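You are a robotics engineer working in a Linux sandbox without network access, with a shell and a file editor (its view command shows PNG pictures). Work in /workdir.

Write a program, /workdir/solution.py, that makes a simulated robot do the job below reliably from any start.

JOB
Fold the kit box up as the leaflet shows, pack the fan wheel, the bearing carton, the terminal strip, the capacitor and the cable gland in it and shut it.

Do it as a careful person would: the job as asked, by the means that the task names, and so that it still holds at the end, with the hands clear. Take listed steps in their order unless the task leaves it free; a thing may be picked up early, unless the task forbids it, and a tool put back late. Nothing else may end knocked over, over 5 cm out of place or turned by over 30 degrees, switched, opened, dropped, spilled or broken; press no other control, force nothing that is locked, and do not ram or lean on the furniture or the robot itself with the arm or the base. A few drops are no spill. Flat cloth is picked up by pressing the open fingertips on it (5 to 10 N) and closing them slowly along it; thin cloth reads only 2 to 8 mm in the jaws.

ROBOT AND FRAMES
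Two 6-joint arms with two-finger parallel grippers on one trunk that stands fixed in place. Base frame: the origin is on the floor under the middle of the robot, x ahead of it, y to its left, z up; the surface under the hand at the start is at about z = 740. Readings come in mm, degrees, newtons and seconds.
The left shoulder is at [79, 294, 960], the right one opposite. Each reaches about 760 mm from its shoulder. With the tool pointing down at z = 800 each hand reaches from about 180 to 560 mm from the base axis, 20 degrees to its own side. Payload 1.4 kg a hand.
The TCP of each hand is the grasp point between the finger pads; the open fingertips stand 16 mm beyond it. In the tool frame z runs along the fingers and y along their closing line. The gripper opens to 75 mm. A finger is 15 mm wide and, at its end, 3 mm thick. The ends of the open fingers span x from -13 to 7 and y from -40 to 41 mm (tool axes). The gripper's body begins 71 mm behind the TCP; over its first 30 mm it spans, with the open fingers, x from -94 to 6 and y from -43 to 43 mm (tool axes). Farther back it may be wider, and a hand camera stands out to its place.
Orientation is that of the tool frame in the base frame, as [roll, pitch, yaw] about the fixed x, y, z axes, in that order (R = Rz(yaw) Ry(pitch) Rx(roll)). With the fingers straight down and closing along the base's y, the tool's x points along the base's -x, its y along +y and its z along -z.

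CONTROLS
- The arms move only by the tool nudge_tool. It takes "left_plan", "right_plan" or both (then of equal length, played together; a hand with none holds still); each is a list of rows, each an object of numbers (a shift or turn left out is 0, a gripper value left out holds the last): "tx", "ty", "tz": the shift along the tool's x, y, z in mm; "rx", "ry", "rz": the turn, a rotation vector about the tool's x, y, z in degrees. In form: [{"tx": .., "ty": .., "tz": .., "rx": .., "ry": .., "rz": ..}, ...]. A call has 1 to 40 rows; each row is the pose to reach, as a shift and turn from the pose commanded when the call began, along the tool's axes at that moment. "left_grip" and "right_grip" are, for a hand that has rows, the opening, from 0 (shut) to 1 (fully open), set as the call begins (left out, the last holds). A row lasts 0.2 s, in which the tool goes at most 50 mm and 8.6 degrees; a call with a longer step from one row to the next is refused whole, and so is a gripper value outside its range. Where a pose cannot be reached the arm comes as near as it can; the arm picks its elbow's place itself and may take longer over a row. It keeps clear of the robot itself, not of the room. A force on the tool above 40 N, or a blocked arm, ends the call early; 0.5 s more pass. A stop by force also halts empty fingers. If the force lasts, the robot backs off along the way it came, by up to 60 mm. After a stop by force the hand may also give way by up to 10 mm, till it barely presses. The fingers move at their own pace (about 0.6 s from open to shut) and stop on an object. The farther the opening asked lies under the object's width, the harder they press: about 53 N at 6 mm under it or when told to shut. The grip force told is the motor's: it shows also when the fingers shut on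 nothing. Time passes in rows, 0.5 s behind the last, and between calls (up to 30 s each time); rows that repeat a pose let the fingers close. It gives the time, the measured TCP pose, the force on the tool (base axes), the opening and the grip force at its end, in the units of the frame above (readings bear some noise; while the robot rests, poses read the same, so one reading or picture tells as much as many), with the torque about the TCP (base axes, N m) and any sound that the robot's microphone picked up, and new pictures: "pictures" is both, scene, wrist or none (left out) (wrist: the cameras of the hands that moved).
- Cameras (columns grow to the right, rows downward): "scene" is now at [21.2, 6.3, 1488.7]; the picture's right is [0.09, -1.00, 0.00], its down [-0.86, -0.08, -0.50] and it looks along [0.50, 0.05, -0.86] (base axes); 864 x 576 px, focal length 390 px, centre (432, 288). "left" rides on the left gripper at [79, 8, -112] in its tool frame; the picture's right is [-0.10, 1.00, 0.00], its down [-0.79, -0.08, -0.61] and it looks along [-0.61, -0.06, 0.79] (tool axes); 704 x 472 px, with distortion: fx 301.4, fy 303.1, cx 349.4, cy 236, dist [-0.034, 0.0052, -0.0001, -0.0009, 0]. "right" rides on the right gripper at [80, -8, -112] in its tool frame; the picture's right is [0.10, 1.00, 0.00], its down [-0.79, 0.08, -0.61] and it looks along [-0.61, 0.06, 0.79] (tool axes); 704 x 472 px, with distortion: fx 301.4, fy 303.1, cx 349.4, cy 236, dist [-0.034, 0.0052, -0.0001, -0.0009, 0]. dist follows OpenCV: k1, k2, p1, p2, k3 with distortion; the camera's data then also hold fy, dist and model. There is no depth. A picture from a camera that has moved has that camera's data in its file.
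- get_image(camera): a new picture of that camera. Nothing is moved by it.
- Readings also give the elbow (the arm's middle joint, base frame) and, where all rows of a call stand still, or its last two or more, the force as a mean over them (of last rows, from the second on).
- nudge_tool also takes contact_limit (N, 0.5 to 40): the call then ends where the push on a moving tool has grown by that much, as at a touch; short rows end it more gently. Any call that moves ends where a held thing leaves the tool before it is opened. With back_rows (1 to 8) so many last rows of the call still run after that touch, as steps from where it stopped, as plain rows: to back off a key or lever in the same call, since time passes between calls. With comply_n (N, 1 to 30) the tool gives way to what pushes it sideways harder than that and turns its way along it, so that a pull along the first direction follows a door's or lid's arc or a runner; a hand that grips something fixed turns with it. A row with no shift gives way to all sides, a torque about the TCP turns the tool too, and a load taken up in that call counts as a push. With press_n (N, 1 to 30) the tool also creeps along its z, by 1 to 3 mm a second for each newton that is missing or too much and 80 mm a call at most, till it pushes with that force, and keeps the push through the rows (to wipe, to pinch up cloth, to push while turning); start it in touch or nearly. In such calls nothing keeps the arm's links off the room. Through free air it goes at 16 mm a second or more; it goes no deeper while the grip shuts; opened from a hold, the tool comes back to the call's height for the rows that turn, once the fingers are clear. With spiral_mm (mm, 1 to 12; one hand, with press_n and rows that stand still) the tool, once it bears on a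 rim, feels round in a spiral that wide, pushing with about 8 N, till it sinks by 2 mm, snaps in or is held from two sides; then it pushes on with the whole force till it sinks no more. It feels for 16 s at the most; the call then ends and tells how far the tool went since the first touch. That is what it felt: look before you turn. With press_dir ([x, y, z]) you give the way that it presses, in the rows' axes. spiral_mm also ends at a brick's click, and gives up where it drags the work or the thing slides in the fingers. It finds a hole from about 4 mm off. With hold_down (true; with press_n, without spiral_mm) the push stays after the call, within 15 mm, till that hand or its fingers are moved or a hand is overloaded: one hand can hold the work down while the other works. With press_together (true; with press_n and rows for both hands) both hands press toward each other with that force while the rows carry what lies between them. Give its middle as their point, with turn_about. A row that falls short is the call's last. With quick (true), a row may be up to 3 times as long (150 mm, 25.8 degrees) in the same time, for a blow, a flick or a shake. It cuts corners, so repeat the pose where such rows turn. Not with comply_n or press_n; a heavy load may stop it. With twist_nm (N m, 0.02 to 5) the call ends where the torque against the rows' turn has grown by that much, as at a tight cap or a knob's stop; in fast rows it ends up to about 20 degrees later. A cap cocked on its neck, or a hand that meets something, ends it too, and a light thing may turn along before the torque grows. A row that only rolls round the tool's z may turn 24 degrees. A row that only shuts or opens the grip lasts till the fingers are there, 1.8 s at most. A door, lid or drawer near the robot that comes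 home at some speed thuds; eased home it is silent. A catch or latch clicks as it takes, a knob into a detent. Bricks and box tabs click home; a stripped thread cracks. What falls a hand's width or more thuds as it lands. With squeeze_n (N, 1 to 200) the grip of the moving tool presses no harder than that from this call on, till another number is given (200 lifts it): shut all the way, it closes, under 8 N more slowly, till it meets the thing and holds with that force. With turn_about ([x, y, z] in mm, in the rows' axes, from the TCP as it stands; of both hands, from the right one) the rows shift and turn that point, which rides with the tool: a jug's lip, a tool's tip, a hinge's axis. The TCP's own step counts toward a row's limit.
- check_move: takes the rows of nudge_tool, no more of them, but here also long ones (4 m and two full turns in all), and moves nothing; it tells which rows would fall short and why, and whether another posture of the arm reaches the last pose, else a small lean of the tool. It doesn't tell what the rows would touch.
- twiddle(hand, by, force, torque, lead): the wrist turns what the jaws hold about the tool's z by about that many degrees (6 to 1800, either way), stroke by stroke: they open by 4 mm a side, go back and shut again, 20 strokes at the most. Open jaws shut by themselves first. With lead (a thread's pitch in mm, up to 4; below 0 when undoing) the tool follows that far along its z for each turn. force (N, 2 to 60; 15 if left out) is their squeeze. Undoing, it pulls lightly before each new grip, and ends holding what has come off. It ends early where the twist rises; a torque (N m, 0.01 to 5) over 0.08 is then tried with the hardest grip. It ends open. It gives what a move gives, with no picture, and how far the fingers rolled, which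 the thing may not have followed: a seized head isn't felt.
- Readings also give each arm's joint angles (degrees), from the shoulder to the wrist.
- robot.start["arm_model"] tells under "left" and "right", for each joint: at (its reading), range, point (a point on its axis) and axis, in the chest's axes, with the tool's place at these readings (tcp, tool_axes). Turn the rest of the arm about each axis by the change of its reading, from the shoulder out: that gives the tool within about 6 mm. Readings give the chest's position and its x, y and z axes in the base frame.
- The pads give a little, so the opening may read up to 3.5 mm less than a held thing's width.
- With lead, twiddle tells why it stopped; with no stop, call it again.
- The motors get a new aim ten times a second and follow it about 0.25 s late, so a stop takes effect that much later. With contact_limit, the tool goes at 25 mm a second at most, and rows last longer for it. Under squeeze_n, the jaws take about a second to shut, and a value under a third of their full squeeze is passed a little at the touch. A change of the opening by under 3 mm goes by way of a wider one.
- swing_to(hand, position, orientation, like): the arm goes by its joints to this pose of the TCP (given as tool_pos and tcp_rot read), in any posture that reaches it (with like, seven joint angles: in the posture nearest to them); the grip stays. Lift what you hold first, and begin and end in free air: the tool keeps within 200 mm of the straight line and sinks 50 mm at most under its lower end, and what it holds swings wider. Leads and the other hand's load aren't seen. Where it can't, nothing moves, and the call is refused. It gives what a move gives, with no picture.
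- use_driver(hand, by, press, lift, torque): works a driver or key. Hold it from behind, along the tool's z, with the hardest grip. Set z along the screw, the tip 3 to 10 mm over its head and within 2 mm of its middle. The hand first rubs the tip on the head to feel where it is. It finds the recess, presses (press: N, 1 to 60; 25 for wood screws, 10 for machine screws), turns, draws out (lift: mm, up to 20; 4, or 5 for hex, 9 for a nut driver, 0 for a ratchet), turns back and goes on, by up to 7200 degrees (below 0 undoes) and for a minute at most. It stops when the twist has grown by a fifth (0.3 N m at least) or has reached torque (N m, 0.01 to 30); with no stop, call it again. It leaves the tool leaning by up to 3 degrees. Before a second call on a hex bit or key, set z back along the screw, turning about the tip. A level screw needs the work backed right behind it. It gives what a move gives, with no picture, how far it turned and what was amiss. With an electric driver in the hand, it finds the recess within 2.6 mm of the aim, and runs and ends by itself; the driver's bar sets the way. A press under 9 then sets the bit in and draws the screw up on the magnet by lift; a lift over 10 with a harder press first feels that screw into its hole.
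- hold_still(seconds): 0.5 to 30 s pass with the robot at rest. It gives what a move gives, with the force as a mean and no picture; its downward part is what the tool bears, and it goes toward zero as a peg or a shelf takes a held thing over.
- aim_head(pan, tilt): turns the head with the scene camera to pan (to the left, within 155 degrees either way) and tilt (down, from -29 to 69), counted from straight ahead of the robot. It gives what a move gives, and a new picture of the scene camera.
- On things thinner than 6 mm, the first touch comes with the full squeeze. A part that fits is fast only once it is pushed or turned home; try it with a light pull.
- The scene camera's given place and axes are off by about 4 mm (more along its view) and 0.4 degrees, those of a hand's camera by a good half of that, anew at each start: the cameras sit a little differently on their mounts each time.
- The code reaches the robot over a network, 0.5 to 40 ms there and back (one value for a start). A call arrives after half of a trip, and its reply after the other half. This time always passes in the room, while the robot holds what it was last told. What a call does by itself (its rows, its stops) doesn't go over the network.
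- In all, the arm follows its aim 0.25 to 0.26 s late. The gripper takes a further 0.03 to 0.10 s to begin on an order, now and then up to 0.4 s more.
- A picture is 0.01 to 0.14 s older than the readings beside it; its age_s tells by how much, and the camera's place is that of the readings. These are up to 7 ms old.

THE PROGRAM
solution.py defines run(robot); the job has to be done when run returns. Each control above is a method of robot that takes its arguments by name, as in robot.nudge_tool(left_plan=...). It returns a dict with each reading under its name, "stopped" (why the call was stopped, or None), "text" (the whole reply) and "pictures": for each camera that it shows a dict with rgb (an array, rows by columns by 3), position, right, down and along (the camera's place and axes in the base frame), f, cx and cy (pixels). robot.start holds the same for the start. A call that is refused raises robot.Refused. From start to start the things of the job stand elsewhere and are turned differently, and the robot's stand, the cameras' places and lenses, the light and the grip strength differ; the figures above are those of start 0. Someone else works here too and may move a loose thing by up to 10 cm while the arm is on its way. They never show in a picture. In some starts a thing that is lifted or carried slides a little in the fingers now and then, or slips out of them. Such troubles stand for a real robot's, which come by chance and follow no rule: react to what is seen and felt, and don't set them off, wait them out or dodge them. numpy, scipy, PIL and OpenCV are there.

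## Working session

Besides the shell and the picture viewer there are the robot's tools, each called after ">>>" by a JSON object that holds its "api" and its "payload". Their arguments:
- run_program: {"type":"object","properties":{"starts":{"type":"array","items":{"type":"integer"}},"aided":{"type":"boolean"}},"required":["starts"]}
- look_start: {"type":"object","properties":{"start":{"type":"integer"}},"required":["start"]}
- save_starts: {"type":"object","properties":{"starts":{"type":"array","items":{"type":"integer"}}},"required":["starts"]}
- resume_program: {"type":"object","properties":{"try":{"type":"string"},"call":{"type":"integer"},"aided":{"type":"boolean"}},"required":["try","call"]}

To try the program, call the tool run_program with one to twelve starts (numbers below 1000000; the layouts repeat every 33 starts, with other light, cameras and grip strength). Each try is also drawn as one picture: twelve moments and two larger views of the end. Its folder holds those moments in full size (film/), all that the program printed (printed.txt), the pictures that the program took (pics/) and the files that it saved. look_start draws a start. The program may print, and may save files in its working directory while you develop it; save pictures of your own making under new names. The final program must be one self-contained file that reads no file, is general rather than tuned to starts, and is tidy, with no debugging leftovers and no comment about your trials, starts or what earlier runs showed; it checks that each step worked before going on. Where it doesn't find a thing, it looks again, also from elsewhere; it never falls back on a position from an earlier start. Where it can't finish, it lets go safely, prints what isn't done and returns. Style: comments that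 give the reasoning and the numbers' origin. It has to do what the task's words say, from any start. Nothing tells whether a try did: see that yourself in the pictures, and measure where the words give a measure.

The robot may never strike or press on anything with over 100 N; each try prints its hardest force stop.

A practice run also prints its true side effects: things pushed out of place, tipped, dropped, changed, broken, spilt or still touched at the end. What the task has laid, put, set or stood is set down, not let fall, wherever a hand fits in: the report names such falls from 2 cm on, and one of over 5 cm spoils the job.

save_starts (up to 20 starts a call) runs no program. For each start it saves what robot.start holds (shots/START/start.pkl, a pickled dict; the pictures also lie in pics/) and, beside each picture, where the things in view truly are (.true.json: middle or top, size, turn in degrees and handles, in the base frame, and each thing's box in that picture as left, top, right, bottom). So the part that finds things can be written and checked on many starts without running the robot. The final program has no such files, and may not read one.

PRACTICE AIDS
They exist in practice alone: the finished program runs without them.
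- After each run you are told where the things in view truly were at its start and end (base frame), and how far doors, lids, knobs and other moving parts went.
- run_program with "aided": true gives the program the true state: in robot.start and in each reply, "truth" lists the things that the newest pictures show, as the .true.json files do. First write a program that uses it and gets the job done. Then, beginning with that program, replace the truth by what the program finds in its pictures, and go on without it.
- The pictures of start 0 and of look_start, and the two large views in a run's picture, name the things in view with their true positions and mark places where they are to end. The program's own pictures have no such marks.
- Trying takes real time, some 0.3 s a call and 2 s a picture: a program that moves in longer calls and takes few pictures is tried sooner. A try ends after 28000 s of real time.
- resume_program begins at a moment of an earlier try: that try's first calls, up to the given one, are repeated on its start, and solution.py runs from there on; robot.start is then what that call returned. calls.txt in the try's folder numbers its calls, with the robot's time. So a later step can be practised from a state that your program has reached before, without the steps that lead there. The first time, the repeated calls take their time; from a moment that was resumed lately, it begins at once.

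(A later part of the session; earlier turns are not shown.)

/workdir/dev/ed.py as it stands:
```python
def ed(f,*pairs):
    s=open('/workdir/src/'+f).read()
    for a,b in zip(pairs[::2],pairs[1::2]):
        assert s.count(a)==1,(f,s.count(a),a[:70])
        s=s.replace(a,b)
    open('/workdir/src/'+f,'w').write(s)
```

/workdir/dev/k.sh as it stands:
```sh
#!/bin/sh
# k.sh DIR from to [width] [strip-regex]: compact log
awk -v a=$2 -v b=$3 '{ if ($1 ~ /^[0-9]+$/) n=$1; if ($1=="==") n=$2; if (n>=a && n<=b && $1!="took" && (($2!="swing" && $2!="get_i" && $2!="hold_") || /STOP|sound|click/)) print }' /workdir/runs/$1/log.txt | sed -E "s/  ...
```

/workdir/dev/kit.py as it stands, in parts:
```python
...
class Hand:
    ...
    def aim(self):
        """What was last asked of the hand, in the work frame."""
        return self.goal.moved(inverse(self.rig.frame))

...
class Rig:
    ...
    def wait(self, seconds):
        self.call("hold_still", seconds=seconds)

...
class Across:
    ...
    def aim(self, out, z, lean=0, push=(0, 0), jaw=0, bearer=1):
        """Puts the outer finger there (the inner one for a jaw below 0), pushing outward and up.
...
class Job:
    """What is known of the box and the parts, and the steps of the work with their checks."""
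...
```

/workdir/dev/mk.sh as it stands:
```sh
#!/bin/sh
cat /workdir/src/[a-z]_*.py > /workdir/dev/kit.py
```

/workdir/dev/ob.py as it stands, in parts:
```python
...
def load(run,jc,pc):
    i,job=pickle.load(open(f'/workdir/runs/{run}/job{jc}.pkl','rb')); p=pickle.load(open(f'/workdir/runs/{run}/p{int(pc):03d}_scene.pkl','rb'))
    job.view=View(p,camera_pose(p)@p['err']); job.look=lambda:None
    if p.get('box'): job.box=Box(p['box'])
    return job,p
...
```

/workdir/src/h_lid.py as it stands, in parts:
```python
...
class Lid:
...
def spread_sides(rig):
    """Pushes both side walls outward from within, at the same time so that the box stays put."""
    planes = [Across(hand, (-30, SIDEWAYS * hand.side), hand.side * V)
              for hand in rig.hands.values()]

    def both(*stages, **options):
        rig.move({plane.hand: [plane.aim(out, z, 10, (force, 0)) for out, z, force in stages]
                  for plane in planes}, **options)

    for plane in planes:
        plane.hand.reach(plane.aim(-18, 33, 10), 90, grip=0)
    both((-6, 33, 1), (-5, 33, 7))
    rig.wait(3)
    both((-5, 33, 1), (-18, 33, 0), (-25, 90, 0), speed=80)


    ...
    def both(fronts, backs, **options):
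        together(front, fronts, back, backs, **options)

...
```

```bash
cd /workdir; sh dev/k.sh 107_start56 502 560 270 | head -50; python - <<'E'
import pickle,glob
for f in sorted(glob.glob('/workdir/runs/107_start56/p*_scene.pkl')):
    p=pickle.load(open(f,'rb')); T={t['name']:t for t in p['truth']}
    if 'kit box right side' in T: print(f[-13:-10],T['kit box right side']['now'],end=' | ')
z=[t['centre'][2] for f in sorted(glob.glob('/workdir/runs/107_start56/p*_scene.pkl')) for t in pickle.load(open(f,'rb'))['truth'] if t['name']=='cable gland']
print('\ngland z range',min(z),max(z))
E
```

```text
502 let_go:1807 |l aim[-100 2 118] got[-100.1 0.1 114.8] F[0 1 0] jaw28.2 x=378 y=-28 h=-88 f=55 l=40 wt=82.5 fw=89.4 iw=96 rw=85 bw=62
  OBS (376,-29,-88) fw=90 wt=80 iw=99 bw=47 l=34 f=54 lw=94 rw=83 ag0.87  ERR x-2 y-0 h-0 lw+8
508 carry_box:1573 |r aim[-63 0 90] got[-66.2 -1.3 94.3] F[1 -2 0] jaw73.8 x=378 y=-29 h=-88 wt=82.5 iw=96 fw=89.4 l=34 bw=48 f=57
509 carry_box:1573 |r aim[-63 0 24] got[-65.6 -0.2 27 ] F[-1 1 -1] jaw35.7 x=378 y=-29 h=-88 wt=82.5 fw=89.4 iw=96 bw=48 l=34
510 carry_box:1574 |r aim[-63 0 24] got[-65 -0.3 27.3] F[0 0 -2] jaw8.8 x=378 y=-26 h=-88 wt=82.7 iw=98 fw=89.6 bw=48 l=33
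511 carry_box:1577 |r aim[-36 -64 25] got[-38.4 -63.6 27.1] F[1 0 -2] jaw8.8 x=377 y=8 wt=82.4 iw=98 fw=89.5 bw=48 l=33 rw=85
512 carry_box:1579 |r aim[-36 -64 25] got[-37.5 -64.1 25.6] F[0 0 0] jaw33.7 x=377 y=8 wt=81.5 iw=98 fw=89.4 bw=48 l=33 rw=85
513 carry_box:1580 |r aim[-22 -64 83] got[-20.6 -65.1 79.8] F[0 1 1] jaw33.7 x=377 y=8 wt=81.5 iw=98 fw=89.4 bw=48 l=33 rw=85
  OBS (373,7,-1) fw=90 wt=80 iw=99 bw=41 l=39 f=55 lw=89 rw=88 ag0.89  ERR x-4 y-1 h-0
517 seat_tabs:1412 |l aim[-60 0 58] got[-61.1 -1.6 61.2] F[0 -1 -1] jaw0.0 x=377 y=8 wt=81.5 iw=98 fw=89.4 bw=48 l=33 rw=85
518 seat_tabs:1413 |l aim[-60 0 48] got[-62.8 -0.8 46.4] F[1 0 -17] jaw0.0 x=377 y=8 wt=81.6 iw=97 fw=89.5 bw=48 l=33 rw=85
519 seat_tabs:1414 |l aim[-60 0 48] got[-61.8 -1.3 49.3] F[0 1 -2] jaw0.0 x=377 y=8 wt=81.6 iw=97 fw=89.4 bw=48 l=33 rw=85
520 seat_tabs:1414 |l aim[-60 0 95] got[-62 -0.5 91.3] F[0 0 1] jaw0.0 x=377 y=8 wt=81.6 iw=97 fw=89.4 bw=48 l=33 f=57
  OBS (373,7,-1) fw=90 wt=80 iw=99 bw=40 l=40 f=55 lw=88 rw=87 ag0.89  ERR x-4 y-1 h-0
524 spread_sides:1593 |l aim[-30 94 90] got[-30.3 90.7 91.8] F[0 0 -1] jaw0.0 x=377 y=8 wt=81.6 iw=97 fw=89.4 l=33 bw=48 f=57
525 spread_sides:1593 |l aim[-30 94 33] got[-29.6 90.6 35.4] F[0 -1 0] jaw0.0 x=377 y=8 wt=81.6 iw=97 fw=89.4 bw=47 l=33 f=57
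527 spread_sides:1593 |r aim[-30 -93 90] got[-30.9 -91.6 110.1] F[-1 0 0] jaw33.7 x=377 y=8 wt=81.6 iw=97 fw=89.4 rw=85 bw=47 right hand out of reach, : row 2 (row 2: the arm would meet the other arm; short by 18.0 mm and 0.0 degrees)
529 let_go:1802 |r aim[-31 -92 110] got[-31.3 -91.2 110.3] F[1 -1 0] jaw47.9 x=377 y=8 wt=81.6 iw=97 fw=89.4 rw=85 bw=47
530 let_go:1807 |r aim[-31 -84 209] got[-31 -85.3 206.2] F[0 0 0] jaw47.9 x=377 y=8 wt=81.6 iw=97 fw=89.4 bw=47 f=57 l=33 rw=85
532 let_go:1802 |l aim[-30 91 35] got[-29.9 90.7 35.5] F[0 -1 1] jaw27.9 x=377 y=8 wt=81.6 iw=97 fw=89.4 bw=47 f=57 l=33 rw=85
533 let_go:1807 |l aim[-30 84 135] got[-29.8 84.6 131.6] F[1 -1 0] jaw27.9 x=377 y=8 wt=81.6 iw=97 fw=89.4 f=57 l=33 rw=85 bw=47
  OBS (373,7,-1) fw=90 wt=80 iw=99 bw=28 l=50 f=57 lw=86 rw=85 ag0.89  ERR x-4 y-1 h-0
539 carry_box:1573 |r aim[-63 0 24] got[-63.6 0.9 27.9] F[1 1 -1] jaw35.8 x=377 y=8 wt=81.6 iw=97 fw=89.4 bw=47 l=33 rw=85
540 carry_box:1574 |r aim[-63 0 24] got[-63.4 0.9 27.7] F[1 0 -2] jaw8.8 x=375 y=8 wt=81.6 iw=99 fw=89.6 bw=46 l=33 rw=85
541 carry_box:1577 |r aim[1 36 25] got[0.7 37.4 28.2] F[-1 0 -1] jaw8.8 x=377 y=-17 h=-89 wt=81.6 iw=99 fw=89.6 bw=46 l=33
542 carry_box:1579 |r aim[1 36 25] got[0.8 37.3 27.4] F[0 1 0] jaw33.6 x=377 y=-15 h=-89 wt=81.0 iw=98 fw=89.4 bw=46 l=33
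543 carry_box:1580 |r aim[-13 36 83] got[-13.2 34 79 ] F[0 0 1] jaw33.6 x=377 y=-15 h=-89 wt=81.0 iw=98 fw=89.4 bw=46 l=33
544 observe:1753 |r aim[-13 36 183] got[-13.4 34.3 180.3] F[1 1 1] jaw33.6 x=377 y=-15 h=-89 wt=81.0 f=57 iw=98 fw=89.4 l=33 rw=85 lw=86
  OBS (375,-15,-89) fw=90 wt=80 iw=99 bw=45 l=34 f=55 lw=93 rw=83 ag0.90  ERR x-2 y-0 h-0 lw+6
548 seat_tabs:1412 |l aim[-60 0 58] got[-57.8 0.2 61.5] F[0 0 0] jaw0.1 x=377 y=-15 h=-89 wt=81.0 iw=98 fw=89.4 bw=46 l=33
549 seat_tabs:1413 |l aim[-60 0 48] got[-60.5 0.2 46.3] F[1 0 -16] jaw0.1 x=377 y=-15 h=-89 wt=84.5 iw=95 fw=89.4 bw=46 l=33
550 seat_tabs:1414 |l aim[-60 0 48] got[-59.3 -0.4 49.1] F[0 1 -1] jaw0.1 x=377 y=-15 h=-89 wt=84.5 iw=95 fw=89.4 bw=46 l=33
551 seat_tabs:1414 |l aim[-60 0 95] got[-60.4 -0.8 92.5] F[0 0 0] jaw0.1 x=377 y=-15 h=-89 wt=84.5 iw=95 fw=89.4 bw=46 l=33
  OBS (375,-15,-89) fw=90 wt=80 iw=99 bw=45 l=33 f=55 lw=96 rw=83 ag0.90  ERR x-2 y+0 h-0 lw+9
555 lower_lid:1618 |l aim[-69 0 28] got[-69.1 1 30 ] F[0 0 0] jaw0.1 x=377 y=-15 h=-89 wt=84.5 fw=89.4 iw=95 bw=46 l=33
557 lower_lid:1621 |r aim[169 0 64] got[169.6 0.2 63.7] F[0 0 1] jaw59.4 x=377 y=-15 h=-89 wt=84.5 fw=89.4 iw=95 l=33 bw=46 f=57 lw=86
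558 together:1604 |l aim[-69 0 28] got[-64 -0.2 31.8] F[7 0 0] jaw0.1 |r aim[59 0 64] got[61 -0.9 66.9] F[-6 1 1] jaw60.0 x=376 y=-17 h=-89 wt=84.4 fw=90.6 iw=95 bw=91 l=36 f=57 rw=85
559 together:1604 |l aim[-69 0 28] got[-71.7 2.1 30.6] F[5 0 -2] jaw0.1 |r aim[44 0 53] got[49.6 1.6 65.9] rot[-1 3 0] F[-11 1 -10] jaw59.4 x=379 y=-10 h=-89 wt=84.4 fw=90.5 iw=95 l=42 bw=91 f=57 rw=84
492 91.7 | 494 91.7 | 495 91.7 | 499 91.6 | 501 91.6 | 508 91.6 | 509 91.6 | 510 91.6 | 511 91.6 | 512 91.6 | 513 91.6 | 515 91.6 | 517 91.6 | 518 91.6 | 519 91.6 | 520 91.6 | 522 91.6 | 527 91.6 | 529 91.6 | 536 91.6 | 537 91.6 | 539 91.6 | 540 91.6 | 541 91.5 | 542 91.5 | 543 91.5 | 544 91.5 | 548 91.5 | 549 91.5 | 550 91.5 | 551 91.5 | 555 91.5 | 557 91.5 | 558 91.5 | 562 91.4 | 564 91.4 | 571 91.4 | 572 91.4 | 573 91.4 | 574 91.4 | 575 91.4 | 576 91.4 | 578 91.4 | 580 91.4 | 581 91.4 | 582 91.4 | 583 91.4 | 585 91.4 | 590 91.4 | 592 91.4 | 599 91.4 | 600 91.4 | 602 91.4 | 603 91.4 | 604 91.4 | 605 91.4 | 606 91.4 | 607 91.4 | 612 91.4 | 613 91.4 | 614 91.4 | 615 91.4 | 619 91.4 | 621 91.4 | 622 91.4 | 623 91.3 | 625 91.2 | 626 91.2 | 628 91.2 | 635 91.2 | 636 91.2 | 637 91.2 | 638 91.2 | 639 91.2 | 640 91.2 | 642 91.2 | 644 91.2 | 645 91.2 | 646 91.2 | 647 91.2 | 649 91.2 | 654 91.2 | 656 91.2 | 663 91.2 | 664 91.2 | 666 91.2 | 667 91.2 | 668 91.2 | 669 91.2 | 670 91.2 | 671 91.2 | 676 91.2 | 677 91.2 | 678 91.2 | 679 91.2 | 683 91.2 | 686 91.2 | 689 91.1 | 690 91.1 | 692 91.1 | 700 91.1 | 701 91.1 | 702 91.1 | 703 91.1 | 704 91.1 | 705 91.1 | 707 91.1 | 709 91.1 | 710 91.1 | 711 91.1 | 712 91.1 | 714 91.1 | 719 91.1 | 721 91.1 | 728 91.1 | 729 91.1 | 731 91.1 | 732 91.1 | 733 91.1 | 734 91.1 | 735 91.1 | 736 91.1 | 741 91.1 | 742 91.1 | 743 91.1 | 744 91.1 | 748 91.1 | 751 91.0 | 754 90.9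 | 755 90.9 | 757 90.9 | 764 90.9 | 765 90.9 | 766 90.9 | 767 90.9 | 768 90.9 | 769 90.9 | 771 90.9 | 773 90.9 | 774 90.9 | 775 90.9 | 776 90.9 | 778 90.9 | 783 90.8 | 785 90.8 | 792 90.8 | 793 90.8 | 
gland z range 754.0 755.0
```

```bash
cd /workdir; python - <<'E'
import sys; sys.path.insert(0,'dev')
from ed import ed
ed('h_lid.py','''plane.aim(out, z, 10, (force, 0))''','''plane.aim(out, z, -6, (force, 0))''','''plane.aim(-18, 33, 10), 90''','''plane.aim(-20, 36, -6), 90''','''    both((-6, 33, 1), (-5, 33, 7))
    rig.wait(3)
    both((-5, 33, 1), (-18, 33, 0), (-25, 90, 0), speed=80)
''','''    both((-9, 36, 1), (-8, 36, 7))
    rig.wait(3)
    both((-8, 36, 1), (-18, 36, 0), (-18, 90, 0), speed=80)
''')
E
cat >> dev/harness.py <<'E'
def two(job):
    f=Job.fold
    def g(self,*a,**k): k['tries']=2; f(self,*a,**k)
    Job.fold=g
E
sh dev/go.sh "resume=('104_start56',489),stop='xx',film=('shut',),patch=harness.two"; python dev/lint.py
```

```text
attrs never read set()
```

>>> {"api": "resume_program", "payload": {"try": "104_start56", "call": 489, "aided": true}}

```text
start 56: the program ran to its end; ended at 986 s after 92 calls; force stops 0; side effects: none; picture: runs/108_start56/film.png
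truly, at the start (base frame, mm): kit box middle [440.0, -118.0, 741.0], turned -111.0 degrees; fan wheel middle [702.0, -385.0, 749.0], turned -123.0 degrees; kit box inside top [441.0, -118.0, 743.0], turned -111.0 degrees; bearing carton middle [393.0, 163.0, 748.0], turned 145.0 degrees; terminal strip middle [484.0, 90.0, 751.0], turned 81.0 degrees; capacitor middle [533.0, 191.0, 749.0], turned 174.0 degrees; cable gland middle [404.0, -322.0, 751.0], turned 166.0 degrees; kit box right side middle [391.0, -243.0, 741.0], turned to 0.0 degrees (shut 90.0, open 0.0); kit box right back ear middle [474.0, -275.0, 741.0], turned to 0.0 degrees (shut 90.0, open 0.0); kit box right front ear middle [305.0, -209.0, 741.0], turned to -0.0 degrees (shut 90.0, open 0.0); kit box right lid wing middle [559.0, -297.0, 741.0], turned to 0.0 degrees (shut 90.0, open 0.0)
truly, at the end (base frame, mm): kit box middle [375.0, 5.0, 741.0], turned 179.0 degrees; kit box inside top [375.0, 3.0, 743.0], turned 179.0 degrees; bearing carton middle [370.0, 23.0, 751.0], turned -91.0 degrees; terminal strip middle [432.0, 28.0, 754.0], turned 0.0 degrees; capacitor middle [427.0, -23.0, 752.0], turned -1.0 degrees
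truly, parts that move: kit box right side turns from 90 (shut) to 0 (open) degrees: 0 at the start, 0 to 91.7 on the way, 89.7 at the end; kit box right back ear turns from 90 (shut) to 0 (open) degrees: 0 at the start, 0 to 93 on the way, 90.9 at the end; kit box right front ear turns from 90 (shut) to 0 (open) degrees: -0 at the start, -0 to -0 on the way, -0 at the end; kit box right lid wing turns from 90 (shut) to 0 (open) degrees: 0 at the start, 0 to 87.6 on the way, 87.6 at the end; kit box lid flap turns from 90 (shut) to 0 (open) degrees: 55.3 at the start, 55.3 to 111.7 on the way, 85.1 at the end; kit box lid turns from 90 (shut) to 0 (open) degrees: 25.2 at the start, 25.2 to 94.7 on the way, 94.7 at the end; kit box left lid wing turns from 90 (shut) to 0 (open) degrees: 86.2 at the start, 86.2 to 86.2 on the way, 86.2 at the end; kit box back wall turns from 90 (shut) to 0 (open) degrees: 32.3 at the start, 32.3 to 90.7 on the way, 88.3 at the end
end (373,5,-91) fw=90 wt=80 iw=99 bw=85 l=100 f=84 ls=89 lfe=90 lbe=81 lw=88 rs=89 rfe=90 rbe=81 rw=88
```

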